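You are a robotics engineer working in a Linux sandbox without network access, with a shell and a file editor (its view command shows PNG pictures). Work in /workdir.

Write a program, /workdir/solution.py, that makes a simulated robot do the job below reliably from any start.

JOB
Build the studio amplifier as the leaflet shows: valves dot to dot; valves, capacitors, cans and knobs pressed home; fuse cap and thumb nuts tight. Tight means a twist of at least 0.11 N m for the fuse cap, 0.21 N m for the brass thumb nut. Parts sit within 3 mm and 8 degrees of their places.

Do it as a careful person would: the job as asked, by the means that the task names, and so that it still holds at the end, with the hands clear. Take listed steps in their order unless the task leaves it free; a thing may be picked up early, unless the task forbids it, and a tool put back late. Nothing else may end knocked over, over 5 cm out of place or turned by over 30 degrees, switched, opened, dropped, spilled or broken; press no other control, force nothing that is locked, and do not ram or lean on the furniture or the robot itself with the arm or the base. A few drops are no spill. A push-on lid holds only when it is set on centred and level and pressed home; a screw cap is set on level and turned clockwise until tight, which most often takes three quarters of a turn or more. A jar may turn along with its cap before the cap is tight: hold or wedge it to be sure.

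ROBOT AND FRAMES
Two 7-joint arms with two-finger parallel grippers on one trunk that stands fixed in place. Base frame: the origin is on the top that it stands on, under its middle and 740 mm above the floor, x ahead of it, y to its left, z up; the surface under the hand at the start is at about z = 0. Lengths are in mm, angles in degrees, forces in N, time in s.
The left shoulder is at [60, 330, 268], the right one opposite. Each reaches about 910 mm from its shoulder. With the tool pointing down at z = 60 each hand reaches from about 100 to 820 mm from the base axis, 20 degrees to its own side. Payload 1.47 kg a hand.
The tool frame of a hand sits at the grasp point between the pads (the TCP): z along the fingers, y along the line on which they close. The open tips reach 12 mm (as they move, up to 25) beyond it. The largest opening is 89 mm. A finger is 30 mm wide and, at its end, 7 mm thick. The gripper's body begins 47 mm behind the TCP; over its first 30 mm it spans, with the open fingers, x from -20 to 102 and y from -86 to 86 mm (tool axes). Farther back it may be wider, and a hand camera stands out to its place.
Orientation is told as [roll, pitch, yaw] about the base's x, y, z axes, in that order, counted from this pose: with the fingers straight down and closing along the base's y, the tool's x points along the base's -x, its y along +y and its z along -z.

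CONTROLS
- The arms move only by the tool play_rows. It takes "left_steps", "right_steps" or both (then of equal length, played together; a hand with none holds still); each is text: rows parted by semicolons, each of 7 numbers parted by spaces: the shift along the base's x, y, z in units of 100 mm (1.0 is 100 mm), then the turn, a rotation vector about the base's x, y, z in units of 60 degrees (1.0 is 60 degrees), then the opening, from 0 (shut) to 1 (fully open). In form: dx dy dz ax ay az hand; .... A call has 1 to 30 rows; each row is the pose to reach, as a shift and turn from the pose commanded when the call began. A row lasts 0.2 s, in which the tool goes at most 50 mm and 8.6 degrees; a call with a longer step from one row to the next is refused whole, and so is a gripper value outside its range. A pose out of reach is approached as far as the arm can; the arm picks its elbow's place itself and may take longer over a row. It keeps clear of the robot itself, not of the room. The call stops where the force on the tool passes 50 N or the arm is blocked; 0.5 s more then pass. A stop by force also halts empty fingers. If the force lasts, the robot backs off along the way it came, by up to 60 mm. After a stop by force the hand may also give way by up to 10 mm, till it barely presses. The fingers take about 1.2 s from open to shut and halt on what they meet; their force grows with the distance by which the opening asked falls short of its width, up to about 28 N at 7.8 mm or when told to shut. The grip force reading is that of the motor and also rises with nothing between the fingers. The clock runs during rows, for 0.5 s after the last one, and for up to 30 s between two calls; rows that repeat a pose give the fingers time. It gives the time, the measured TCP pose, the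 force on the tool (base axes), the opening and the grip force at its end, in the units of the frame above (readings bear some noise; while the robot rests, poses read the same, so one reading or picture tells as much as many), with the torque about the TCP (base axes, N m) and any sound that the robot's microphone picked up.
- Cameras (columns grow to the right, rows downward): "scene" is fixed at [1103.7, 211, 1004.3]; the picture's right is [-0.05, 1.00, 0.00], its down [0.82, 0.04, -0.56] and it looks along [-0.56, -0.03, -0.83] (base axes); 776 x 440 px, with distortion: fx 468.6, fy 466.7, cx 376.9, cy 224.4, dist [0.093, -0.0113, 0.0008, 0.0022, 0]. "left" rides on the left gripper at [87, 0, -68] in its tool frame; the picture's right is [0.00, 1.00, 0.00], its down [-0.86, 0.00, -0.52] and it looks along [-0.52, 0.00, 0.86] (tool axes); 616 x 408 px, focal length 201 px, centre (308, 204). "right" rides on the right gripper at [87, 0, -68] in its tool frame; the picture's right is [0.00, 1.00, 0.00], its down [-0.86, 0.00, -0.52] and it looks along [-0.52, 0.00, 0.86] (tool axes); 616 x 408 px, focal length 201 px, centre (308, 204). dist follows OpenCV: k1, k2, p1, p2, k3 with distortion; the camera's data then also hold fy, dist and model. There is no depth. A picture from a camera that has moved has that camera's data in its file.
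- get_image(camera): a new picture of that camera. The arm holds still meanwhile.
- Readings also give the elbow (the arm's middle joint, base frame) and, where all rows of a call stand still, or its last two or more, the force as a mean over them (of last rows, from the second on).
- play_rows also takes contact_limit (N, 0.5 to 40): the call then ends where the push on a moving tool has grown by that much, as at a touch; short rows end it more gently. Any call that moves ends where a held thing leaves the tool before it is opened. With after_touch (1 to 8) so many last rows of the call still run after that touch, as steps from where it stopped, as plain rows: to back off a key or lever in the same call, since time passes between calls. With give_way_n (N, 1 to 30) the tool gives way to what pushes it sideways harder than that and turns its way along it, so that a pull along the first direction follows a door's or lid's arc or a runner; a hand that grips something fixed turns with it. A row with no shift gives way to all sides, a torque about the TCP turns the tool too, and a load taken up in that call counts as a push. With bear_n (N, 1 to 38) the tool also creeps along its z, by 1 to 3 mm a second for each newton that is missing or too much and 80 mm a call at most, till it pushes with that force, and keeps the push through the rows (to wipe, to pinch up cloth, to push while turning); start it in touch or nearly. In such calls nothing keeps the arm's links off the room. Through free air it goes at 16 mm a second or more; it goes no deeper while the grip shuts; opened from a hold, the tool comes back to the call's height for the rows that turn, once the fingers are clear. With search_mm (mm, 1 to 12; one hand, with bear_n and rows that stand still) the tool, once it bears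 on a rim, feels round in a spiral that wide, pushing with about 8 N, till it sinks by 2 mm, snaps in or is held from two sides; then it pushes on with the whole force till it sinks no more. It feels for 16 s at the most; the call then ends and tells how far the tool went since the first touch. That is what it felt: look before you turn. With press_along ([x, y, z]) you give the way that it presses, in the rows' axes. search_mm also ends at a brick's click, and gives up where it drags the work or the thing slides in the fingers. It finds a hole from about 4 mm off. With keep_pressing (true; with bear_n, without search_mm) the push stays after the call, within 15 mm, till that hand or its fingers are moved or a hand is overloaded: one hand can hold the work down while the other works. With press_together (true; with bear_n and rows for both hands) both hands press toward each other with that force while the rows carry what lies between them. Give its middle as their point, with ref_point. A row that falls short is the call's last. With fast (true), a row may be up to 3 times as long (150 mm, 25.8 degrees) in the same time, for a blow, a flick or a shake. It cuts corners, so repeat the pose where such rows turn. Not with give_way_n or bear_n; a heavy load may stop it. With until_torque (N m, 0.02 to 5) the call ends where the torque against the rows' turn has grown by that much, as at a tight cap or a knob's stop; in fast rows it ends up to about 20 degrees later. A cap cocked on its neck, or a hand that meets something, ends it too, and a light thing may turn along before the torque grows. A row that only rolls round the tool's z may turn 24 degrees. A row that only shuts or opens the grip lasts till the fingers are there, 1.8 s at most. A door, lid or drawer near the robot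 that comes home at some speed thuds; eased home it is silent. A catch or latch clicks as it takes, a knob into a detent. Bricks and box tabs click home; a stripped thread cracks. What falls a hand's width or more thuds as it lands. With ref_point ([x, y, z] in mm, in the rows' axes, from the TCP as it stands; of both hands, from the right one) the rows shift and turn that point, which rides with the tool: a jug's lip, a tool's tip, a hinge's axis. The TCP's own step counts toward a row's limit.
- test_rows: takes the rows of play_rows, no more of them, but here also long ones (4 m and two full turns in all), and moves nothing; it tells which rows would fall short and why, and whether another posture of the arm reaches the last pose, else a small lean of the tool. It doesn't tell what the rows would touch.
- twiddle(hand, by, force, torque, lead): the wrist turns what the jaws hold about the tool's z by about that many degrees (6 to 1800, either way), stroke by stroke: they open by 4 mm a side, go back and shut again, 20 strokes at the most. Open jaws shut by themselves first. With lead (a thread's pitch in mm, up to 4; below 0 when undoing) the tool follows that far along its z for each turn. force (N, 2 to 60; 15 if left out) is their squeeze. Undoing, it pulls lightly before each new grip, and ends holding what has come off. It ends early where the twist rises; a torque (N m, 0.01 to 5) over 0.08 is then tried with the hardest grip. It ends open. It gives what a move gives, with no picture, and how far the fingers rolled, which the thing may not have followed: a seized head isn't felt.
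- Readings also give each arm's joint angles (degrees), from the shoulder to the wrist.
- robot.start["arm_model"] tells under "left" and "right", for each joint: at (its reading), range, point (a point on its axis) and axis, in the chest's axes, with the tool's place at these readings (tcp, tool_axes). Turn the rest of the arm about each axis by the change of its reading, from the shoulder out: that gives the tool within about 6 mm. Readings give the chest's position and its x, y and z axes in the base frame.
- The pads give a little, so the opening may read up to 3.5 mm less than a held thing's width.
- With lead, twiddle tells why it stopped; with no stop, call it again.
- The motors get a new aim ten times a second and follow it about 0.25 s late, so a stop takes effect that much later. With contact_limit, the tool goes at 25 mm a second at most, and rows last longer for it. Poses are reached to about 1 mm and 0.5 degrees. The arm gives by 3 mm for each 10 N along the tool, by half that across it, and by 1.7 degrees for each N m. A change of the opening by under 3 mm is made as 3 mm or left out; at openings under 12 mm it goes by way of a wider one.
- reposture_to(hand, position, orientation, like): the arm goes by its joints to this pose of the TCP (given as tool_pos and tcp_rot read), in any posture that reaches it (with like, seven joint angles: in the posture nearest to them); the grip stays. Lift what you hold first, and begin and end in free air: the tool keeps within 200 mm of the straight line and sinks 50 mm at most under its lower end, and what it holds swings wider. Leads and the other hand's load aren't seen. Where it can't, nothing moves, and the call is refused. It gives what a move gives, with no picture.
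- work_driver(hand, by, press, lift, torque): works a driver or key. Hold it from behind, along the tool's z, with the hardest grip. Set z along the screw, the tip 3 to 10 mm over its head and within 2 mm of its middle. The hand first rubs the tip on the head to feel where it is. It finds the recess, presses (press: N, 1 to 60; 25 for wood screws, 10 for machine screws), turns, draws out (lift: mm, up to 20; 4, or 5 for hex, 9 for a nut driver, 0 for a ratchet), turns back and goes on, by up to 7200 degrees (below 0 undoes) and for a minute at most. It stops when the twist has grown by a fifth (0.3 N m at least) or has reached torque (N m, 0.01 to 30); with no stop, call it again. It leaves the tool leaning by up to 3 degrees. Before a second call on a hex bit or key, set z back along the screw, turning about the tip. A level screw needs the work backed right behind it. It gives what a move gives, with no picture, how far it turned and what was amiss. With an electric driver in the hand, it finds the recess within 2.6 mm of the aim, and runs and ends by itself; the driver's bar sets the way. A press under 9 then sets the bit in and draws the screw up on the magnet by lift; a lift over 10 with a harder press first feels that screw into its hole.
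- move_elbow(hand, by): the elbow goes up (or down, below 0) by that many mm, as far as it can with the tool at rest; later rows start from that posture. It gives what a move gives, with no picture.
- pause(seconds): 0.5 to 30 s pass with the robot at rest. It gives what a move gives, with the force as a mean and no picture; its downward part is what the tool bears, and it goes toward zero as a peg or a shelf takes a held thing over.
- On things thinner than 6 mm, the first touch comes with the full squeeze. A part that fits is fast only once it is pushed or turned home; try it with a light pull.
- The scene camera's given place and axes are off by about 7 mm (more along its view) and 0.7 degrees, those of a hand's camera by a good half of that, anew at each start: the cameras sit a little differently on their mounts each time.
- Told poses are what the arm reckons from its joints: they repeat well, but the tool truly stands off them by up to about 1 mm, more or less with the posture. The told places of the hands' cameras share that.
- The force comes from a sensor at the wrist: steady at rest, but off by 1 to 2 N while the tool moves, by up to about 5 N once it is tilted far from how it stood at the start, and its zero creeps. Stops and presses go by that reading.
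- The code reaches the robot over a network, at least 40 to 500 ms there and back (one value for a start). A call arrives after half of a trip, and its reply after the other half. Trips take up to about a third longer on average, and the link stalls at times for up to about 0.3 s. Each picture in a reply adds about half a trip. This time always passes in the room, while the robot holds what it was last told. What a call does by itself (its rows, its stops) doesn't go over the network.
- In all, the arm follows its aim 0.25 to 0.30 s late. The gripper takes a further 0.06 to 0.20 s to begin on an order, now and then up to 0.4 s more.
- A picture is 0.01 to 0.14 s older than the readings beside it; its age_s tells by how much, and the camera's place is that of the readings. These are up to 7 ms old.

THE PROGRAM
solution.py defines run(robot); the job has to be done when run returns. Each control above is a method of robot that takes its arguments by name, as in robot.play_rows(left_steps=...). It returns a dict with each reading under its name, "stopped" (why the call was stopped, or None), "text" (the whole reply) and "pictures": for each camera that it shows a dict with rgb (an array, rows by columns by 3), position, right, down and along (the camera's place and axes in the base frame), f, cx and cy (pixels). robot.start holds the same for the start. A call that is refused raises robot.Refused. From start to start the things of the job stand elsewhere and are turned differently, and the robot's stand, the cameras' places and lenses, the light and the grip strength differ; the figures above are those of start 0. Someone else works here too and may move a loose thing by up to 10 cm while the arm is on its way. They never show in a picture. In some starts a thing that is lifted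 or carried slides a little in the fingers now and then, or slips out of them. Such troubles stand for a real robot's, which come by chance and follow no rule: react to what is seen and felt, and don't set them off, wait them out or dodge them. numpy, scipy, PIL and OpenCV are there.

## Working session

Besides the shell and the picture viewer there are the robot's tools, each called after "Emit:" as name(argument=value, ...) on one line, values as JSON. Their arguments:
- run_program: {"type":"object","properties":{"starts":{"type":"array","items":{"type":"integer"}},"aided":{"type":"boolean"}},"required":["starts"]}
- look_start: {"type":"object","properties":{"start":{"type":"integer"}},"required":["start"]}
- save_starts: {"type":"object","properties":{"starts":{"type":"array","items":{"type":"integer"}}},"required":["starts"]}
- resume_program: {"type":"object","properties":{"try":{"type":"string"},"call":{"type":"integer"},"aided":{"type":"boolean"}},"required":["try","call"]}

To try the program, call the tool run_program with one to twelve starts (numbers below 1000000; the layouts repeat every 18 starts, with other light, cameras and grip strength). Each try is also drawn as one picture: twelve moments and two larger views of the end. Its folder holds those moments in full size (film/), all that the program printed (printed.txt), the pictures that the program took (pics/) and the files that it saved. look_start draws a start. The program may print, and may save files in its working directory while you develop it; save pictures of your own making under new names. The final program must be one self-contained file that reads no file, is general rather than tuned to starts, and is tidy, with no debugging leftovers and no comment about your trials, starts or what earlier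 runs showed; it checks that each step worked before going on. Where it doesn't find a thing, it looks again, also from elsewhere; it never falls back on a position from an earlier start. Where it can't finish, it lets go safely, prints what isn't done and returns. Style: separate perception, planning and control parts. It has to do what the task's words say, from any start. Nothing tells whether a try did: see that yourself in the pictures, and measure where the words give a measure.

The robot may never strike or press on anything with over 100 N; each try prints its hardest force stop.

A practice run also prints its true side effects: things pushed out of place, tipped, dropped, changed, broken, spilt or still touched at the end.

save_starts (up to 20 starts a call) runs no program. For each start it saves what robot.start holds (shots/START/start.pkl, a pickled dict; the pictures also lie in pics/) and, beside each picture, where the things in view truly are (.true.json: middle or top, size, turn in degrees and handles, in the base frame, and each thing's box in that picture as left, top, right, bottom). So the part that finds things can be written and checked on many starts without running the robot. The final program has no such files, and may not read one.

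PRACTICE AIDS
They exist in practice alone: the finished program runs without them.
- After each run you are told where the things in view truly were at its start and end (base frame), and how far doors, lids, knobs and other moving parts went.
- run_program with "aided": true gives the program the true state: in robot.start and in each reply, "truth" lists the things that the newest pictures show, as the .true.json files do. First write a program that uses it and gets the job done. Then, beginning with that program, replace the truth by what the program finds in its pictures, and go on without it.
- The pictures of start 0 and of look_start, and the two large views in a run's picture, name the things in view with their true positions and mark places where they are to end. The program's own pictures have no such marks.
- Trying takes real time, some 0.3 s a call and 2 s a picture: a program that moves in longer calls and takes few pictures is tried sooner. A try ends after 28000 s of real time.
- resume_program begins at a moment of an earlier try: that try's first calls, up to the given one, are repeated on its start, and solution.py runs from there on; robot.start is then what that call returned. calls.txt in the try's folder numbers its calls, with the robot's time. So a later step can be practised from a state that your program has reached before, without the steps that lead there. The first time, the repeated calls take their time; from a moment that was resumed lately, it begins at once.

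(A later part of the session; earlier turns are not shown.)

```bash
cd /workdir; cat hl.sh lg.sh; for s in 102 103 106 107 108 109 112 113; do echo "== $s"; grep -n -B7 '^!! Setback' runs/015_start$s/log.txt | cut -c1-230; done
```

```text
#!/bin/bash
# hl.sh RUN FROMPATTERN N [nth] : high-level log
grep -vE '^  (#|pic)' runs/$1/log.txt | awk -v p="$2" -v n=${4:-1} '$0~p{c++} c>=n' | head -${3:-30} | sed -e 's/  */ /g; s/\[ /[/g; s/ \]/]/g; s/array//g; s/\. / /g; s/\.\]/]/g; s/, /,/g; s/ ,/,/g' | cut -c1-${5:-170}
#!/bin/bash
# lg.sh RUN FROMPATTERN NLINES : log without travel and pictures
grep -v ' fast p\|^  pic' runs/$1/log.txt | grep -A${3:-40} -m${4:-1} -- "$2" | sed -e 's/  */ /g; s/\[ /[/g; s/ \]/]/g; s/\. / /g; s/\.\]/]/g; s/, /,/g; s/-0\.0\([],]\)/0\1/g; s/0\.0\([],]\)/0\1/g; s/stopped in row/row/; s/the [a-z]* tool went since the first touch/went/; s/it sank and bears again,or is held from two sides/SANK/; s/the torque grew by the amount asked/TORQUE/' | cut -c1-${5:-190}
== 102
114-EXAMINE knob True 0.55 at[715.7 194.1  20.   44.9   0. ] [715.7 194.1  20.   44.9   0. ] mark 0.5
115-GRASP knob left from tilt0 [715.7 194.1  29. ] spin-248 pitch0 cost0.0 open40 socket
116-  #88 t190 l play13 fast p[715.5 194.  133.9] h-202.4 l0.1 F[0.  0.2 0.3] T[-0.02, 0.01, 0.0] w40.0 q[ 5 46 12 66 -9 69 -6]
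117-  pic p032_l_overknob.pkl call89
118-CONFIRM knob True 0.53 at[716.4 194.   20.   44.9   0. ] mark 2.8
119-  #90 t191 l play1  p[716.9 193.7 118. ] h-202.4 l0.1 F[ 0.3  0.4 -0.1] T[-0.06, 0.06, 0.0] w40.0
120-  #91 t195 l play14 conta=6 p[717.1 194.1  60.7] h-202.4 l0.1 F[-0.1  0.   1. ] T[-0.03, 0.01, 0.01] w40.0 ['stopped in row 14: CONTACT']
121:!! Setback: the hand met something on its way to the knob.
--
439-  pic p088_r_overcapacitor.pkl call352
440-CONFIRM capacitor True 0.67 at[ 277.1 -188.9    7.    42.6    0. ] mark -
441-  #353 t658 r play1  p[ 277.3 -188.7  154.1] h-127.5 l0.2 F[-0.6  0.   0.1] T[0.0, -0.09, 0.0] w46.8
442-  #354 t661 r play15 conta=6 p[ 277.4 -189.    82.8] h-127.5 l0.2 F[-0.5 -0.6  0. ] T[0.1, -0.08, 0.01] w46.8
443-  #355 t663 r play1  p[ 277.4 -188.9   82.9] h-127.1 l0.1 F[-0.4 -0.7 -0.1] T[0.08, -0.07, 0.0] w31.6
444-  #356 t664 r play6  p[ 277.6 -188.9  146.8] h-127.1 l0.3 F[-0.6 -0.4  0. ] T[0.06, -0.08, -0.01] w0.0 foot70.4 ['stopped in row 5: the held thing left the tool']
445-  #357 t665 r play1  p[ 277.6 -189.1  146.4] h-127.1 l0.2 F[-0.2 -0.6 -0.1] T[0.09, -0.04, 0.0] w0.0 foot69.9
446:!! Setback: the capacitor slipped out of the fingers.
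== 103
360-  #282 t533 l play10 fast p[ 379.6 -183.3  121.2] h36.0 l20.3 F[ 0.1 -0.7  0.8] T[0.07, 0.06, 0.04] w38.5 q[ 47  38  24  84 -36  70 -61]
361-  pic p061_l_overcapacitor.pkl call283
362-CONFIRM capacitor True 0.63 at[ 409.  -158.7   15.7  103.    90.4] mark -
363-  #284 t534 l play1  p[ 380.5 -182.7  106.7] h36.6 l20.3 F[ 0.3 -0.6  0.9] T[0.05, 0.1, 0.05] w38.5
364-  #285 t538 l play15 conta=6 p[ 379.7 -181.3   36.4] h37.2 l20.3 F[ 0.2 -0.9  0.6] T[0.1, 0.07, 0.06] w38.5
365-  #286 t539 l play1  p[ 379.3 -181.5   36.3] h37.1 l20.7 F[ 0.5 -0.8  0.7] T[0.07, 0.1, 0.07] w0.0
366-  #287 t541 l play1  p[ 379.3 -181.5   36.3] h37.2 l20.7 F[ 0.7 -0.9  0.7] T[0.09, 0.14, 0.09] w38.9
367:!! Setback: the fingers missed the capacitor.
--
494-  #399 t775 r play13 fast p[470.1 -62.6 449.4] h-269.8 l55.0 F[1.6 2.1 0. ] T[-0.29, 0.13, 0.22] w31.8 foot411.2 q[ 28 -12 -15 111  53  73  91]
495-  #400 t779 l play15 fast p[470.   43.3 481.7] h-89.7 l77.6 F[ 0.7 -0.8  0.9] T[0.15, 0.02, -0.09] w88.4 q[-11 -13  16 118  83  82  76]
496-  pic p095_l_pins.pkl call401
497-  #402 t783 l play16 fast p[470.2 621.2 419.5] h-29.7 l0.4 F[ 0.4 -1.4  0.1] T[0.22, 0.06, 0.01] w88.4 q[-32   8  -4  75   1  96 114]
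498-PINS mark -66.8 at[ 469.9    0.1  405.5 -131.1   55. ]
499-  #403 t786 r play13 fast p[427.6  26.7 449.8] h-202.9 l0.3 F[ 0.3  0.8 -0.3] T[-0.12, 0.03, 0.04] w0.0 foot373.3 q[ 37  14   9  63  -2 103  68] ['heard: thud', 'stopped in row 9: the held thing left the tool']
500-  #404 t786 r play1  p[427.5  26.7 449.7] h-202.9 l0.3 F[ 0.1  0.5 -0.2] T[-0.08, 0.0, 0.04] w0.0 foot373.2 ['heard: thud']
501:!! Setback: the capacitor slipped out of the fingers.
--
917-  pic p240_r_again.pkl call793
918-  #794 t1486 r play8 fast p[386.6 -34.9 262.2] h-73.9 l0.1 F[ 0.1  0.6 -0.2] T[-0.06, -0.03, 0.02] w88.8 q[ 18  -7  22 119   3  68 -66]
919-  pic p241_r_again.pkl call795
920-  #796 t1489 r play7 fast p[365.6 -80.6 226.8] h-4.4 l0.2 F[-0.2  0.6 -0.1] T[-0.06, -0.06, 0.02] w88.8 q[  24  -14   14  132    4   62 -139]
921-  pic p242_r_again.pkl call797
922-SEARCH 5 cpu4 []
923-STEP capacitor (34, 68) cpu206
924:!! Setback: the capacitor is nowhere to be found.
== 106
139-CONFIRM knob True 0.73 at[737.4 244.2  20.   31.    0. ] mark -4.5
140-  #103 t235 l play1  p[737.2 243.  119.3] h53.5 l0.2 F[-0.3 -0.6  0.1] T[0.07, -0.03, 0.01] w40.3
141-  #104 t239 l play15 conta=6 p[737.7 245.4  47.3] h53.5 l0.3 F[-0.1 -0.3 -0.3] T[0.05, -0.01, 0.0] w40.3
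142-  #105 t240 l play1  p[737.7 244.1  50. ] h53.5 l0.1 F[-0.1 -0.3 -0.2] T[0.03, -0.01, 0.01] w40.3
143-  #106 t241 l play1  p[736.7 244.4  48.9] h53.5 l0.1 F[ 0.  -0.4  0. ] T[0.06, 0.01, -0.01] w40.3
144-  #107 t243 l play1  p[736.8 244.2  48.4] h53.5 l0.1 F[-0.3 -0.6 -0.1] T[0.09, -0.03, 0.0] w0.0
145-  #108 t245 l play1  p[737.  244.2  48.2] h53.5 l0.1 F[-0.2 -0.4 -0.2] T[0.07, -0.01, 0.01] w40.0
146:!! Setback: the fingers missed the knob.
== 107
102-  #75 t188 l play10 fast p[723.1 258.  133.5] h-258.6 l0.1 F[ 0.3 -0.3 -0.3] T[0.03, 0.04, 0.01] w40.3 q[-13  50  33  66 -26  71 -60]
103-  pic p029_l_overknob.pkl call76
104-CONFIRM knob True 0.68 at[724.2 256.8  20.   33.8   0. ] mark -0.4
105-  #77 t189 l play1  p[724.4 256.5 118.9] h-258.6 l0.1 F[ 0.  -0.5  0. ] T[0.07, 0.01, 0.02] w40.3
106-  #78 t193 l play15 conta=6 p[724.3 256.2  48.5] h-258.6 l0.1 F[ 0.1 -0.4 -0.1] T[0.05, 0.02, 0.02] w40.3
107-  #79 t195 l play1  p[724.2 257.   48.7] h-258.9 l0.1 F[ 0.1 -0.2 -0.1] T[0.0, 0.01, 0.0] w0.0
108-  #80 t196 l play1  p[724.2 256.9  48.6] h-258.9 l0.1 F[ 0.2 -0.1 -0.2] T[0.0, 0.03, 0.01] w39.9
109:!! Setback: the fingers missed the knob.
== 108
316-  pic p054_l_overcapacitor.pkl call242
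317-CONFIRM capacitor True 0.59 at[ 155.2 -144.2    7.    41.9    0. ] mark -
318-  #243 t479 l play1  p[ 155.1 -144.   153.5] h-148.1 l0.1 F[0.  0.4 0.2] T[-0.08, -0.03, -0.02] w46.3
319-  #244 t482 l play15 conta=6 p[ 155.3 -143.8   83.4] h-148.2 l0.1 F[0.1 0.5 0.4] T[-0.1, -0.01, -0.01] w46.3
320-  #245 t484 l play1  p[ 155.2 -144.    83.7] h-148.2 l0.1 F[0.  0.3 0.9] T[-0.08, -0.01, -0.01] w31.7
321-  #246 t486 l play6  p[ 155.1 -144.1  154.8] h-148.2 l0.1 F[0.3 0.6 0.1] T[-0.11, 0.01, -0.02] w0.0 foot78.3 ['stopped in row 6: the held thing left the tool']
322-  #247 t487 l play1  p[ 155.1 -144.2  154.7] h-148.1 l0.1 F[0.1 0.3 0.2] T[-0.06, -0.02, -0.02] w0.0 foot78.2
323:!! Setback: the capacitor slipped out of the fingers.
== 109
371-  pic p063_r_overcapacitor.pkl call289
372-CONFIRM capacitor True 0.69 at[ 327.  -136.6    7.   164.4    0. ] mark -
373-  #290 t569 r play1  p[ 327.2 -136.3  153.4] h-55.4 l0.1 F[-0.6  0.   1. ] T[0.01, -0.08, 0.0] w47.2
374-  #291 t572 r play14 conta=6 p[ 327.4 -136.4   84. ] h-55.9 l0.0 F[-0.5  0.2  1. ] T[-0.02, -0.08, -0.01] w47.2
375-  #292 t574 r play1  p[ 327.2 -136.5   83.8] h-55.9 l0.0 F[-0.7  0.   1.2] T[0.0, -0.08, -0.01] w32.0
376-  #293 t575 r play6  p[ 327.5 -136.5  144.5] h-55.9 l0.2 F[-0.5 -0.1  0.9] T[0.03, -0.06, -0.01] w0.0 foot68.0 ['stopped in row 5: the held thing left the tool']
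377-  #294 t576 r play1  p[ 327.5 -136.5  144.5] h-55.9 l0.1 F[-0.5 -0.2  0.6] T[0.04, -0.08, 0.0] w0.0 foot68.0
378:!! Setback: the capacitor slipped out of the fingers.
== 112
301-  #233 t471 l play1  p[546.9 189.3 101.8] h-258.9 l0.1 F[-0.9  0.2  2.8] T[0.02, -0.04, 0.01] w25.6
302-  #234 t472 l play9 bear_=4,until=0.2 p[546.9 189.  101.7] h-260.9 l0.1 F[ 0.3 -0.1  0.5] T[0.03, -0.09, -0.17] w25.6 foot68.8 ['stopped in row 2: the torque grew by the amount asked']
303-  #235 t473 l play1  p[546.8 189.  101.6] h-260.3 l0.0 F[-0.5 -0.1  0.1] T[0.03, -0.04, 0.01] w34.4
304-  #236 t475 l play5  p[546.8 189.7 186.6] h-260.3 l0.0 F[-0.3  0.1 -0.3] T[0.01, -0.03, 0.0] w34.4
305-STEP capacitor (-22, 68) cpu66
306-GRASP capacitor left from tilt0 [ 165.7 -158.8   49.5] spin-240 pitch0 cost8.0 open47 socket
307-  #237 t479 l play19 fast p[ 178.  -156.5  229.8] h-196.8 l0.4 F[-0.7  0.   0.2] T[0.01, -0.07, 0.01] w47.7 q[ 37   8  41 110  -6  65  64] ['stopped in row 16: the arm was blocked (arm near the other arm)']
308:!! Setback: the hand was stopped on its way.
--
703-  #545 t1091 r play4 bear_=13 p[398.5 137.5 125.9] h-173.7 l0.5 F[-0.6  0.4  8.1] T[0.02, 0.02, 0.09] w44.1 foot42.6
704-  #546 t1093 r play4 bear_=18 p[398.9 137.2 124.1] h-173.5 l0.4 F[ 0.1  0.1 15.6] T[0.0, -0.1, 0.03] w44.1 foot40.8
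705-  #547 t1094 r play4 bear_=23 p[398.8 137.6 119.5] h-173.4 l0.2 F[ 0.7  1.2 18.1] T[0.12, -0.06, -0.05] w44.1 foot36.1 ['heard: snap']
706-  #548 t1096 r play4 bear_=2 p[398.8 137.8 119.5] h-173.2 l0.5 F[2.  3.6 1.5] T[0.4, -0.14, -0.17] w44.1 foot36.2
707-  #549 t1098 r play1  p[398.8 137.7 119.5] h-173.3 l0.5 F[-0.1 -0.1 -0.4] T[0.01, -0.03, -0.02] w53.6
708-  #550 t1099 r play5  p[396.4 135.  201.2] h-172.9 l1.3 F[-0.3 -0.2 -0.8] T[0.03, -0.05, -0.03] w53.6
709-STEP valve guard (0, 0) cpu88
710:!! Setback: no valve guard can be got at.
--
947-  pic p201_r_examinevalveguard.pkl call768
948-  #769 t1482 r play8 fast p[385.6 -33.3 262.5] h-73.8 l0.2 F[-0.4  0.1 -0.5] T[-0.02, -0.07, -0.01] w88.3 q[ 18  -7  23 118   3  68 -66]
949-  pic p202_r_examinevalveguard.pkl call770
950-  #771 t1484 r play7 fast p[363.6 -80.7 226. ] h-3.7 l0.1 F[-0.3  0.1 -0.6] T[-0.03, -0.06, -0.01] w88.3 q[  25  -15   14  132    4   62 -140]
951-  pic p203_r_examinevalveguard.pkl call772
952-SEARCH 5 cpu2 []
953-STEP valve guard (0, 0) cpu118
954:!! Setback: the valve guard is nowhere to be found.
== 113
181-CONFIRM knob True 0.72 at[742.2 306.9  20.   43.2   0. ] mark 0.8
182-  #136 t278 l play1  p[742.7 307.4 120.7] h-204.4 l0.2 F[ 0.3 -0.1  0.5] T[0.02, 0.03, -0.01] w40.4
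183-  #137 t282 l play15 conta=6 p[741.9 306.3  47.4] h-204.4 l0.4 F[0.5 0.1 0.1] T[0.0, 0.07, 0.0] w40.4
184-  #138 t283 l play1  p[741.8 306.5  49.9] h-204.4 l0.1 F[ 0.6 -0.3  0.3] T[0.04, 0.08, 0.0] w40.4
185-  #139 t284 l play1  p[742.7 307.6  48.8] h-204.4 l0.2 F[0.4 0.2 0.4] T[-0.03, 0.05, 0.01] w40.4
186-  #140 t285 l play1  p[742.7 307.6  48.8] h-203.9 l0.1 F[0.4 0.1 0.1] T[-0.01, 0.06, 0.01] w0.0
187-  #141 t287 l play1  p[742.7 307.5  48.8] h-203.9 l0.1 F[0.4 0.2 0.3] T[-0.03, 0.07, 0.0] w40.0
188:!! Setback: the fingers missed the knob.
--
412-  #330 t636 r play4 bear_=2 p[336.2 169.8 114.1] h-195.7 l0.1 F[1.7 3.5 0.6] T[0.23, -0.08, 0.03] w32.0 foot38.0
413-  #331 t638 r play1  p[336.2 169.7 114.1] h-195.6 l0.1 F[ 0.2  0.  -0.2] T[0.0, 0.03, 0.01] w40.8
414-  #332 t640 r play5  p[334.5 167.2 196.9] h-195.7 l0.8 F[ 0.1 -0.5 -0.8] T[0.08, 0.03, 0.01] w40.8
415-STEP capacitor (34, 68) cpu90
416-GRASP capacitor right from tilt89 [ 310.  -250.7   15.5] spin-20 pitch50 cost34.0 open46 to tilt0 seat7.0 [ 259.  -182.7]
417-  #333 t645 r play6 fast p[335.  127.3 400.4] h-195.5 l0.3 F[ 0.  -0.4  0. ] T[0.05, 0.01, 0.0] w40.8 q[39 16 26 70 -7 96 79]
418-  #334 t648 r repo1  p[ 318.9 -291.1  400.2] h-147.1 l0.2 F[ 0.1 -0.3 -0.1] T[0.04, 0.03, 0.0] w40.8 q[  9 -39   0 122   0  97 -24]
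419:!! Setback: there is no clear way for the hand.
--
456-  pic p090_r_overcapacitor.pkl call362
457-CONFIRM capacitor True 0.69 at[465.3  -6.   18.1  91.4  91. ] mark -
458-  #363 t706 r play1  p[459.3 -91.2 100.4] h-94.4 l40.8 F[ 0.  -0.3 -0.3] T[0.06, -0.01, 0.03] w45.6
459-  #364 t709 r play15 conta=6 p[458.2 -91.2  30.7] h-94.3 l41.3 F[ 0.4 -0.1  0.1] T[0.01, 0.03, 0.05] w45.6
460-  #365 t711 r play1  p[458.2 -91.2  30.9] h-94.3 l41.4 F[0.6 0.1 0.6] T[0.03, 0.0, 0.02] w31.6
461-  #366 t712 r play6  p[458.4 -91.4  94.3] h-94.3 l41.3 F[ 0.4 -0.2 -0.4] T[0.06, 0.05, 0.05] w0.0 foot91.5 ['stopped in row 5: the held thing left the tool']
462-  #367 t713 r play1  p[458.4 -91.4  94.2] h-94.3 l41.3 F[ 0.1 -0.3 -0.5] T[0.06, 0.02, 0.03] w0.0 foot91.4
463:!! Setback: the capacitor slipped out of the fingers.
--
535-CONFIRM capacitor True 0.72 at[464.7  -7.3  17.1 155.   90.3] mark -
536-  #432 t843 r play1  p[457.5 -92.4 101. ] h-95.2 l40.1 F[0.5 0.1 0. ] T[-0.03, 0.07, 0.08] w46.0
537-  #433 t846 r play15 conta=6 p[458.  -92.4  30.5] h-95.2 l40.1 F[ 0.8 -0.3 -0.2] T[0.06, 0.1, 0.1] w46.0
538-  #434 t847 r play1  p[456.5 -92.5  30.4] h-95.2 l40.2 F[ 0.5  0.  -0.2] T[0.02, 0.05, 0.08] w46.0
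539-  #435 t849 r play1  p[456.7 -92.5  30.5] h-95.2 l40.2 F[ 0.5 -0.2  0. ] T[0.05, 0.07, 0.08] w31.6
540-  #436 t851 r play6  p[457.1 -92.2 114.8] h-94.9 l40.6 F[0.3 0.1 0.1] T[-0.02, 0.04, 0.05] w0.0 foot111.0 ['stopped in row 6: the held thing left the tool']
541-  #437 t852 r play1  p[457.3 -92.2 114.9] h-94.9 l40.6 F[ 0.4 -0.1 -0.1] T[0.02, 0.04, 0.06] w0.0 foot111.1
542:!! Setback: the capacitor slipped out of the fingers.
```

View /workdir/runs/015_start112/film.png

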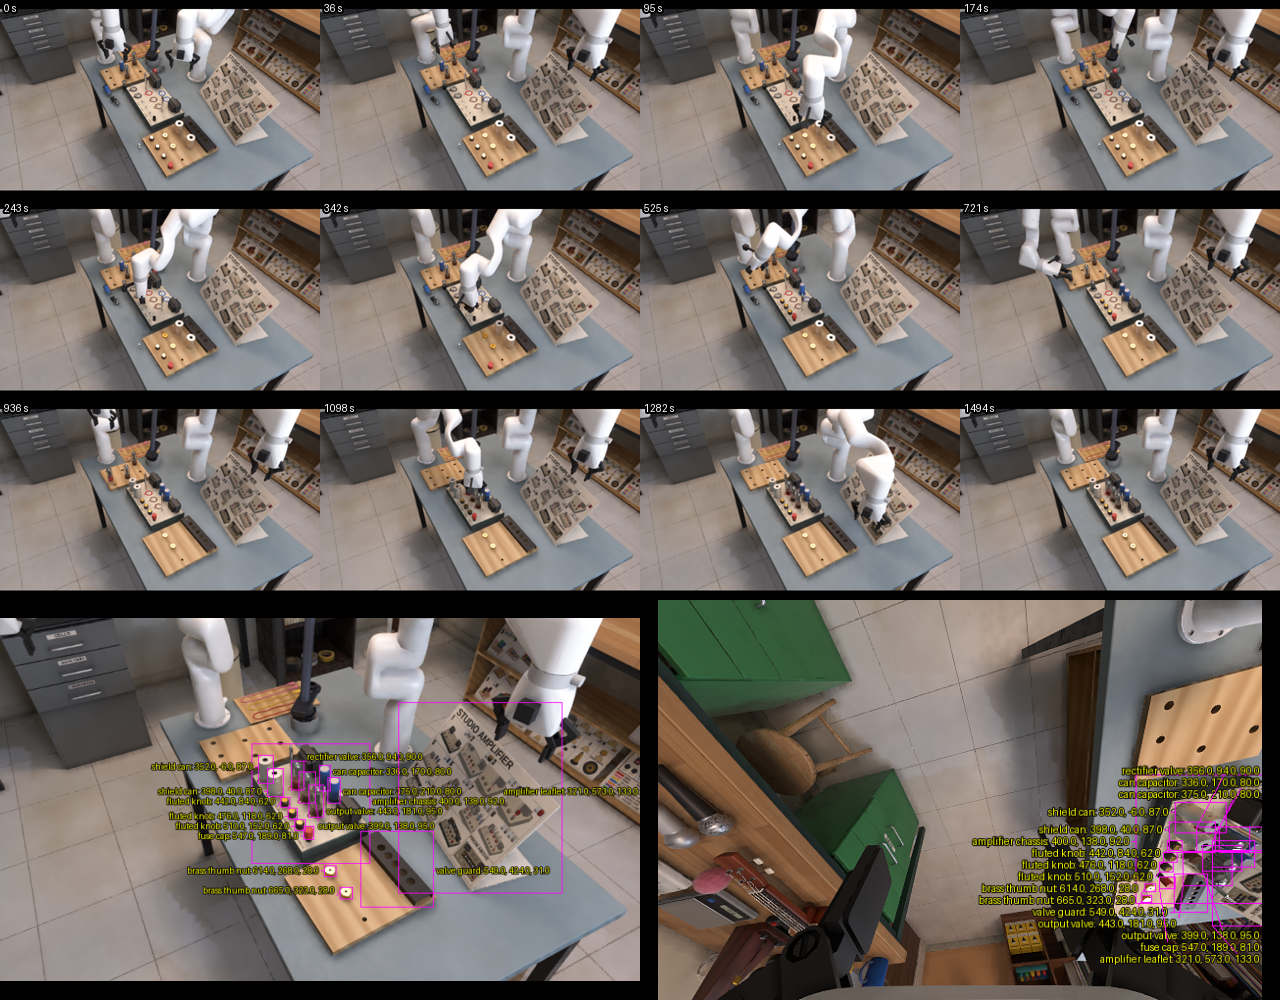

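```bash
cd /workdir; ls; grep -n -E "FIXTURES|FOUND|guard" runs/015_start112/log.txt | head -40
```

```text
amp.py
ba.py
c14.py
cam.py
det.py
detall.sh
devhook.py
devlib.py
dr.py
dv.py
e.py
e1.py
ed.py
ev_held.py
ex.py
exp.py
exp_013.py
fix004.pkl
geo.py
hl.sh
lab.py
labels.pkl
lay.py
lf.py
lg.sh
log.txt
mk.sh
mock.py
mock2.py
mock3.py
mont.py
nf.py
o0.txt
o1.txt
o2.txt
pics
pl.py
plan18.py
prof.py
runs
see.py
shots
solution.py
src
src_009
src_010
src_012
src_013
src_014
src_015
src_015pre
st.py
st2.py
st3.py
st4.py
st5.py
start0
sv.py
t.py
t2.py
t2_.py
tab.py
tr.py
two.sh
v
var.py
60:FOUND capacitor 0.47 [ 369.7 -177.3   17.2] [ 0.7  0.7 -0. ]
61:FOUND output valve 0.38 [229.5 -95.1  64.5] 
62:FOUND capacitor 0.36 [ 165.7 -158.8   49.5] 
63:FOUND output valve 0.35 [  80.5 -102.4   64.5] 
64:FOUND driver valve 0.32 [325.7 -75.4  40. ] 
65:FOUND driver valve 0.32 [443.  -91.6  15. ] [ 0.6  0.8 -0. ]
66:FOUND rectifier valve 0.27 [90.2 69.  18.7] [-0.7  0.7  0. ]
67:FOUND shield can 0.62 [633.1 401.8  57. ] 
68:FOUND thumb nut 0.61 [665.6 323.6  28. ] 
69:FOUND fuse cap 0.59 [773.6 339.3  33. ] 
70:FOUND thumb nut 0.59 [614.7 267.9  28. ] 
71:FOUND knob 0.58 [650.4 207.1  29. ] 
72:FOUND knob 0.55 [691.4 251.1  29. ] 
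73:FOUND knob 0.55 [732.7 295.2  29. ] 
74:FOUND shield can 0.51 [564.9 328.2  57. ] 
75:FOUND fuse 0.39 [708.  161.7  19. ] 
76:FOUND valve guard 0.24 [552.1 428.4  10.5] 
77:FIXTURES [array([399.6, 138.2,   0. ,  44.7,   0. ]), array([ 194.2, -130.6,    0. ,   45. ,    0. ]), array([633.8, 306. ,   0. , 136.9,   0. ])] missing []
709:STEP valve guard (0, 0) cpu88
710:!! Setback: no valve guard can be got at.
716:  pic p115_l_examinevalveguard.pkl call554
719:  pic p116_l_examinevalveguard.pkl call557
721:  pic p117_l_examinevalveguard.pkl call559
722:EXAMINE valve guard False 0.34 at[552.1 428.4   0.   47.    0. ] [552.1 428.4   0.   47.    0. ] mark -
778:SEARCH 20 cpu8 [('valve guard', 0.35, array([551.8, 428.2,   0. ,  47. ,   0. ]))]
780:  pic p138_l_examinevalveguard.pkl call616
783:  pic p139_l_examinevalveguard.pkl call619
785:  pic p140_l_examinevalveguard.pkl call621
786:EXAMINE valve guard False 0.33 at[551.8 428.2   0.   47.    0. ] [551.8 428.2   0.   47.    0. ] mark -
788:  pic p141_l_examinevalveguard.pkl call623
790:  pic p142_l_examinevalveguard.pkl call625
792:  pic p143_l_examinevalveguard.pkl call627
794:  pic p144_l_examinevalveguard.pkl call629
796:  pic p145_l_examinevalveguard.pkl call631
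797:SEARCH 5 cpu2 [('valve guard', 0.26, array([552.3, 428.8,   0. ,  46.9,   0. ]))]
799:  pic p146_l_examinevalveguard.pkl call633
802:  pic p147_l_examinevalveguard.pkl call636
804:  pic p148_l_examinevalveguard.pkl call638
805:EXAMINE valve guard False 0.25 at[552.3 428.8   0.   46.9   0. ] [552.3 428.8   0.   46.9   0. ] mark -
807:  pic p149_l_examinevalveguard.pkl call640
```

```bash
cd /workdir; cat src/40_views.py
```

```text
# ======================================================================================================================
# Perception: pictures and outlines
# ======================================================================================================================

COLOURS = ["blue", "red", "brown", "dark", "dim", "brass", "metal", "wood", "detail", "any"]


@dataclass
class Mount:
    """What has been learned about a camera: how it sits off its told place, and how it shows the white plate."""
    error: np.ndarray = field(default_factory=pose_of)
    white: np.ndarray = field(default_factory=lambda: np.ones(3))


def tones_of(rgb):
    """Brightness and two colour differences, scaled so that a step looks alike in light and in shade."""
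    r, g, b = np.moveaxis(np.log(cv2.GaussianBlur(rgb.astype(np.float32), (0, 0), 0.6) + 40), -1, 0)
    return np.dstack([(r + g + b) / 3, 0.7 * (r - g), 0.45 * (r + g - 2 * b)])


class View:
    """A picture with the camera that took it and whatever of the hand stands in its way."""

    def __init__(self, picture, mount, blind=()):
        self.rgb, self.focal = picture["rgb"], picture["f"]
        self.centre = np.array([picture["cx"], picture["cy"]]) - 0.5
        if "dist" in picture:
            given = np.array([[self.focal, 0, self.centre[0]], [0, picture["fy"], self.centre[1]], [0, 0, 1]])
            wanted = np.array([[self.focal, 0, self.centre[0]], [0, self.focal, self.centre[1]], [0, 0, 1]])
            self.rgb = cv2.undistort(self.rgb, given, np.array(picture["dist"], float), None, wanted)
        axes = Rotation.from_matrix(np.array([picture["right"], picture["down"], picture["along"]]).T).as_matrix()
        self.told, self.mount, self.blind = pose_of(picture["position"], axes), mount, list(blind)
        self.changes = np.ones(self.rgb.shape[:2], np.float16)

    @property
    def pose(self):
        return self.told @ self.mount.error

    @property
    def eye(self):
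        return self.pose[:3, 3]

    def project(self, points):
        """Pixels of the points; those behind the camera land outside the picture."""
        local = unplace(self.pose, points)
        return np.where(local[..., 2:] > 10, local[..., :2] / np.maximum(local[..., 2:], 10) * self.focal + self.centre, -99)

    def contains(self, pixels, border=2):
        height, width = self.rgb.shape[:2]
        return ((pixels >= border) & (pixels < np.array([width, height]) - 1 - border)).all(axis=-1)

    def sees(self, points, solids=()):
        unhidden = free_range([*self.blind, *solids], self.eye, points) > norm(points - self.eye) - 1.5
        return self.contains(self.project(points)) & unhidden

    def rays(self, coarse):
        """The lines of sight of a coarser picture, in the camera's frame."""
        height, width = self.rgb.shape[:2]
        pixels = np.stack(np.meshgrid(np.arange(0, width + coarse, coarse), np.arange(0, height + coarse, coarse)), axis=-1)
        return np.dstack([(pixels - self.centre) / self.focal, np.ones(pixels.shape[:2])])

    def depths(self, solids, coarse):
        """The depth at which the solids begin, for a coarser picture."""
        rays = self.rays(coarse)
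        depths = free_range([*self.blind, *solids], self.eye, place(self.pose, rays)) / norm(rays)
        return np.minimum(depths, 5000).astype(np.float32)

    def read(self, image, pixels):
        """An image of the picture's size, read between its pixels."""
        flat = np.asarray(pixels, np.float32).reshape(-1, 2)
        rows = np.resize(flat, (len(flat) // 1024 + 1, 1024, 2))
        values = cv2.remap(image, rows, None, cv2.INTER_LINEAR, borderMode=cv2.BORDER_REPLICATE)
        return values.reshape(-1, *image.shape[2:])[:len(flat)].reshape(pixels.shape[:-1] + image.shape[2:])

    def at(self, image, points):
        return self.read(image, self.project(points))

    @cached_property
    def tones(self):
        return tones_of(self.rgb)

    def compare(self, earlier, masked):
        """Notes how plainly (0 to 1) each pixel differs from all that an earlier view from the same place showed about
        there; where that view showed one of the masked solids, anything counts as a change."""
        rays = self.rays(1)[:-1, :-1] @ self.pose[:3, :3].T
        ground = self.eye + rays * (TRAY_TOP - self.eye[2]) / np.minimum(rays[..., 2:], -0.01)
        new, old = self.tones, earlier.at(tones_of(earlier.rgb), ground)
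        excess = [np.maximum(a - cv2.dilate(b, None), cv2.erode(b, None) - a) for a, b in ((new, old), (old, new))]
        mask = np.isfinite(free_range(masked, self.eye, ground[1::2, 1::2])).repeat(2, axis=0).repeat(2, axis=1)
        self.changes[:] = np.maximum(ramp(norm(np.max(excess, axis=0, initial=0)), 0.04, 0.13), mask)

    @cached_property
    def colours(self):
        """For each kind of surface, how much (0 to 255) every pixel looks like it, as far as it counts as changed."""
        r, g, b = np.moveaxis(cv2.GaussianBlur((self.rgb / self.mount.white).astype(np.float32), (0, 0), 0.7) + 0.02, -1, 0)
        light, redness, blueness = np.maximum(r, np.maximum(g, b)), np.log(r / g), np.log(b / g)
        contrast = norm(self.tones - cv2.medianBlur(self.tones, 5)) + norm(self.tones - cv2.blur(self.tones, (9, 9)))
        maps = {"blue": ramp(blueness - redness, 0.25, 0.5),
                "red": ramp(redness, 0.45, 0.7) * ramp(blueness, -0.45, -0.25),
                "brown": ramp(redness, 0.22, 0.38) * ramp(blueness, -0.15, -0.3) * ramp(light, 0.6, 0.45),
                "dark": ramp(light, 0.45, 0.16) * ramp(abs(redness), 0.55, 0.35),
                "dim": ramp(light, 0.6, 0.38),
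                "brass": np.maximum(ramp(blueness, -0.45, -0.65) * ramp(light, 0.28, 0.4), ramp(g, 1.05, 1.15)),
                "metal": ramp(blueness, -0.2, -0.1) * ramp(light, 0.35, 0.5),
                "wood": ramp(redness, 0.06, 0.13) * ramp(abs(blueness + 0.33), 0.25, 0.17) * ramp(light, 0.42, 0.55),
                "detail": ramp(cv2.blur(contrast, (3, 3)), 0.03, 0.1),
                "any": np.ones_like(light)}
        return (255 * np.dstack([maps[name] * self.changes for name in COLOURS])).astype(np.uint8)


class EdgeProbe:
    """Short scans across a body's expected edges in several views, and how they move when the body or camera does."""
    STEP = 0.5

    def __init__(self, edges_for, pose, views, solids, reach):
        self.offsets = np.arange(-reach, reach + 0.01, self.STEP)
        scans = [self.scan(edges_for(unplace(pose, view.eye)), pose, view, solids) for view in views]
        self.strength, self.body, self.camera = (np.concatenate(column) for column in zip(*scans))
        self.view_index = np.concatenate([np.full(len(scan[0]), i) for i, scan in enumerate(scans)])

    def scan(self, edges, pose, view, solids):
        points = place(pose, edges.points)
        seen = np.flatnonzero(view.sees(points, solids))
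        seen = seen[np.unique(view.project(points[seen]) // 2 @ (1, 1000), return_index=True)[1]]
        points, camera = points[seen], view.pose
        across = unit(np.cross(edges.tangents[seen] @ pose[:3, :3].T, points - view.eye))
        polarity = np.sign(np.sum(across * (edges.brighter[seen] @ pose[:3, :3].T), axis=1))
        local, local_across = unplace(camera, points), across @ camera[:3, :3]
        gain = (view.focal / local[:, 2] / norm(local_across[:, :2]))[:, None]
        steps = np.r_[self.offsets[:2] - 2 * self.STEP, self.offsets, self.offsets[-2:] + 2 * self.STEP]
        normal = unit(local_across[:, None, :2])
        pixels = view.project(points)[:, None] + steps[:, None] * normal
        one, other = (view.read(view.tones, pixels + side * normal[..., ::-1] * (1, -1)) for side in (-0.8, 0.8))
        rise = (one[:, 4:] + other[:, 4:] - one[:, :-4] - other[:, :-4]) / 2
        strength = np.maximum(norm(rise) - 0.8 * norm(one - other)[:, 2:-2], 0)
        strength *= ramp(rise[..., 0] * polarity[:, None], -0.03, 0)
        return (strength, gain * np.hstack([across, np.cross(points - pose[:3, 3], across)]),
                -gain * np.hstack([local_across, np.cross(local, local_across)]))

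    @cached_property
    def peaks(self):
        """Offsets and weights (0 to 1) of the edges that each scan crosses."""
        before, here, after = self.strength[:, :-2], self.strength[:, 1:-1], self.strength[:, 2:]
        is_peak = (here > before) & (here >= after)
        shift = 0.5 * (before - after) / np.minimum(before - 2 * here + after, -1e-6)
        weight = is_peak * here ** 2 / (here ** 2 + 0.09 ** 2)
        order = np.argsort(-weight, axis=1)[:, :5]
        offsets = self.offsets[1:-1] + self.STEP * np.clip(shift, -1, 1)
        return np.take_along_axis(offsets, order, 1), np.take_along_axis(weight, order, 1)

    def match(self, moved, width):
        """Where each scan finds its edge near the expected offset, and how well (0 to 1)."""
        offsets, weight = self.peaks
        weight = weight * np.exp(-0.5 * ((offsets - moved[:, None]) / width) ** 2)
        return np.sum(weight * offsets, axis=1) / (weight.sum(axis=1) + 1e-9), weight.max(axis=1)

    def search(self, motion):
        """The step whose motion brings most scans onto an edge, found by narrowing rounds of trials."""
        offsets, weight = self.peaks
        table = (weight[:, None] * np.exp(-0.5 * ((offsets[:, None] - self.offsets[:, None]) / 1.2) ** 2)).max(axis=2)
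        chance, size = np.random.default_rng(0), motion.shape[1]
        best = np.zeros((1, size))
        for spread, count in ((1.2, 100 * size), (0.45, 8 * size), (0.2, 8 * size)):
            trials = np.vstack([best, (best + spread * chance.normal(size=(count, *best.shape))).reshape(-1, size)])
            column = np.rint((trials @ motion.T - self.offsets[0]) / self.STEP).astype(int)
            hits = table[np.arange(len(table)), np.clip(column, 0, table.shape[1] - 1)]
            best = trials[np.argsort(0.004 * np.sum(trials ** 2, axis=1) - hits.mean(axis=1))[:6]]
        return best[0]


def freedom(shifts=(), turns=(), pivot=(0, 0, 0)):
    """The ways in which a fit may move a body, each as large as the doubt about it: shifts (mm), and turns (degrees)
    about a pivot that is given from the body's origin."""
    turns = [np.r_[np.cross(pivot, v), v] for v in np.radians(turns)]
    return np.array([np.r_[v, 0, 0, 0] for v in shifts] + turns).reshape(-1, 6).T


def nudged(pose, twist):
    return pose_of(pose[:3, 3] + twist[:3], Rotation.from_rotvec(twist[3:]).as_matrix() @ pose[:3, :3])


@dataclass
class Fit:
    pose: np.ndarray
    support: float           # the share of the expected edges that the pictures show
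    count: int               # how many points on them could be seen


def fit_outline(edges_for, pose, views, solids, body_freedom, reaches=(8, 4, 3), mount_freedom=freedom()):
    """Moves a body (and, if allowed, the mount of the views' camera) until its edges lie on those of the pictures."""
    split = body_freedom.shape[1]
    total = np.zeros(split + mount_freedom.shape[1])
    quality = np.zeros(0)
    for reach in reaches:
        probe = EdgeProbe(edges_for, pose, views, solids, reach)
        motion = np.hstack([probe.body @ body_freedom, probe.camera @ mount_freedom])
        if len(motion) < 8:
            return Fit(pose, 0.0, len(motion))
        step = probe.search(motion) if reach > 4 else np.zeros_like(total)
        for width in np.geomspace(min(reach / 3, 1.6), 0.7, 8):
            found, quality = probe.match(motion @ step, width)
            weighted = motion.T * quality / (2 * width ** 2)
            step = np.linalg.solve(weighted @ motion + np.eye(len(step)), weighted @ found - total)
        total += step
        pose = nudged(pose, body_freedom @ step[:split])
        if len(step) > split:
            views[0].mount.error = views[0].mount.error @ nudged(pose_of(), mount_freedom @ step[split:])
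    return Fit(pose, float(quality.mean()), len(quality))


# ======================================================================================================================
# Perception: the chassis and the trays
# ======================================================================================================================

def spot_chassis(views):
    """A rough pose of the chassis from the pattern of its rings, or None."""
    cell, (x0, x1, y0, y1) = 2.5, (-100, 1000, -650, 750)
    plane = np.stack(np.meshgrid(np.arange(x0, x1, cell), np.arange(y0, y1, cell), [PLATE], indexing="ij"), -1)[:, :, 0]
    radius = np.hypot(*np.mgrid[-11:12, -11:12]) * cell
    ring = cv2.GaussianBlur(1 - ((radius > RING_RADII[0]) & (radius < RING_RADII[1])).astype(np.float32), (0, 0), 0.8)
    best_score, best_pose = 0.33, None
    for view in views:
        pixels = view.project(plane)
        flat = view.read(view.rgb.min(axis=2).astype(np.float32), pixels)
        flat[:, ::2] += 4                               # keeps blank regions from matching anything
        likeness = np.pad(cv2.matchTemplate(flat, ring, cv2.TM_CCOEFF_NORMED), 11) * view.contains(pixels)
        likeness = ndimage.maximum_filter(np.maximum(likeness, 0), 3)
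        peaks = np.argwhere((likeness > 0.3) & (likeness == ndimage.maximum_filter(likeness, 9)))
        peaks = peaks[np.argsort(-likeness[tuple(peaks.T)])[:400]]
        rings = np.array([(x, y, 0) for x, y in OPEN_RINGS + DRIVER_SOCKETS], float)
        for yaw, anchor in product(range(0, 360, 2), rings[2:5]):
            cells = peaks[:, None] + np.rint(((rings - anchor) @ turn(Z, yaw).T)[:, :2] / cell).astype(int)
            scores = likeness[tuple(np.moveaxis(np.clip(cells, 0, np.array(likeness.shape) - 1), -1, 0))].mean(axis=1)
            if len(scores) and scores.max() > best_score:
                middle = plane[tuple(peaks[scores.argmax()])] * (1, 1, 0) - turn(Z, yaw) @ anchor
                best_score, best_pose = scores.max(), pose_of(middle, turn(Z, yaw))
    return best_pose


def fit_fixture(fixture, views, solids, doubt, calibrate=False):
    """Fits a fixture by its edges; with views from all round, also the mount of their camera."""
    body = freedom([doubt * X, doubt * Y], [doubt / 3 * Z])
    mount = freedom(3 * np.eye(3), 0.5 * np.eye(3)) if calibrate else freedom()
    reaches = (14, 8, 4, 3) if doubt > 5 else (6, 3)
    return fit_outline(fixture.edges.facing, fixture.pose, views, [*solids, *fixture.solids], body, reaches, mount)


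def white_of(chassis, views):
    """The colour that a camera gives to white, judged by the cream of the bare plate."""
    spots = place(chassis.pose, [(x, y, PLATE) for x in range(-40, 130, 10) for y in (-38, 34)])
    colours = np.concatenate([view.at(view.rgb, spots[view.sees(spots, chassis.solids)]) for view in views])
    return np.median(colours, axis=0) / (1.05, 1.0, 0.9)


def spot_trays(views, solids):
    """For each of the two wooden trays that shows, its likeliest pose and the likeliest one crosswise to that."""
    cell = 5.0
    plane = np.stack(np.meshgrid(np.arange(-100, 1100, cell), np.arange(-650, 800, cell), [TRAY_TOP], indexing="ij"), -1)[:, :, 0]
    votes, seen = np.zeros(plane.shape[:2]), np.full(plane.shape[:2], 1e-12)
    for view in views:
        weight = view.sees(plane, solids) / norm(plane - view.eye) ** 2
        wood, grey = np.moveaxis(view.at(view.colours, plane)[..., [COLOURS.index("wood"), COLOURS.index("metal")]] / 255, -1, 0)
        votes, seen = votes + weight * (wood - grey), seen + weight
    wood = np.clip(2 * votes / seen, -1, 1).astype(np.float32)
    around = np.stack([*np.mgrid[-45:46, -45:46] * cell, np.zeros((91, 91))], axis=-1)
    found = []
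    for fixture, yaw in product((VALVE_TRAY, SMALL_TRAY), range(0, 180, 3)):
        beyond = (np.abs(around @ turn(Z, yaw)) - fixture.shapes[0].half)[..., :2].max(axis=-1)
        inner, outer = (beyond < 0) & (beyond > -20), (beyond > 0) & (beyond < 20)
        pattern = inner / inner.sum() + 0.5 * (beyond < 0) / (beyond < 0).sum() - 1.5 * outer / outer.sum()
        scores = cv2.filter2D(wood, -1, pattern.astype(np.float32), borderType=cv2.BORDER_CONSTANT) / 3
        best = np.unravel_index(scores.argmax(), scores.shape)
        found.append((scores[best], fixture, pose_of(plane[best] * (1, 1, 0), turn(Z, yaw))))
    guesses = {}
    for score, fixture, pose in sorted(found, key=lambda entry: -entry[0]):
        near = [other for other, poses in guesses.items() if norm(poses[0][:3, 3] - pose[:3, 3]) < 200]
        if score > 0.3 and not near and fixture not in guesses:
            guesses[fixture] = [pose]
        elif near == [fixture] and all(abs(pose[:3, 0] @ other[:3, 0]) < 0.5 for other in guesses[fixture]):
            guesses[fixture].append(pose)
    return guesses


def fit_tray(fixture, guesses, views, solids):
    """The tray where its rim and holes show best, starting from each guess and from half a turn further."""
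    fits = [fit_fixture(fixture.at(spun(pose, yaw)), views, solids, 8) for pose in guesses for yaw in (0, 180)]
    return fixture.at(max(fits, key=lambda fit: fit.support).pose)
```

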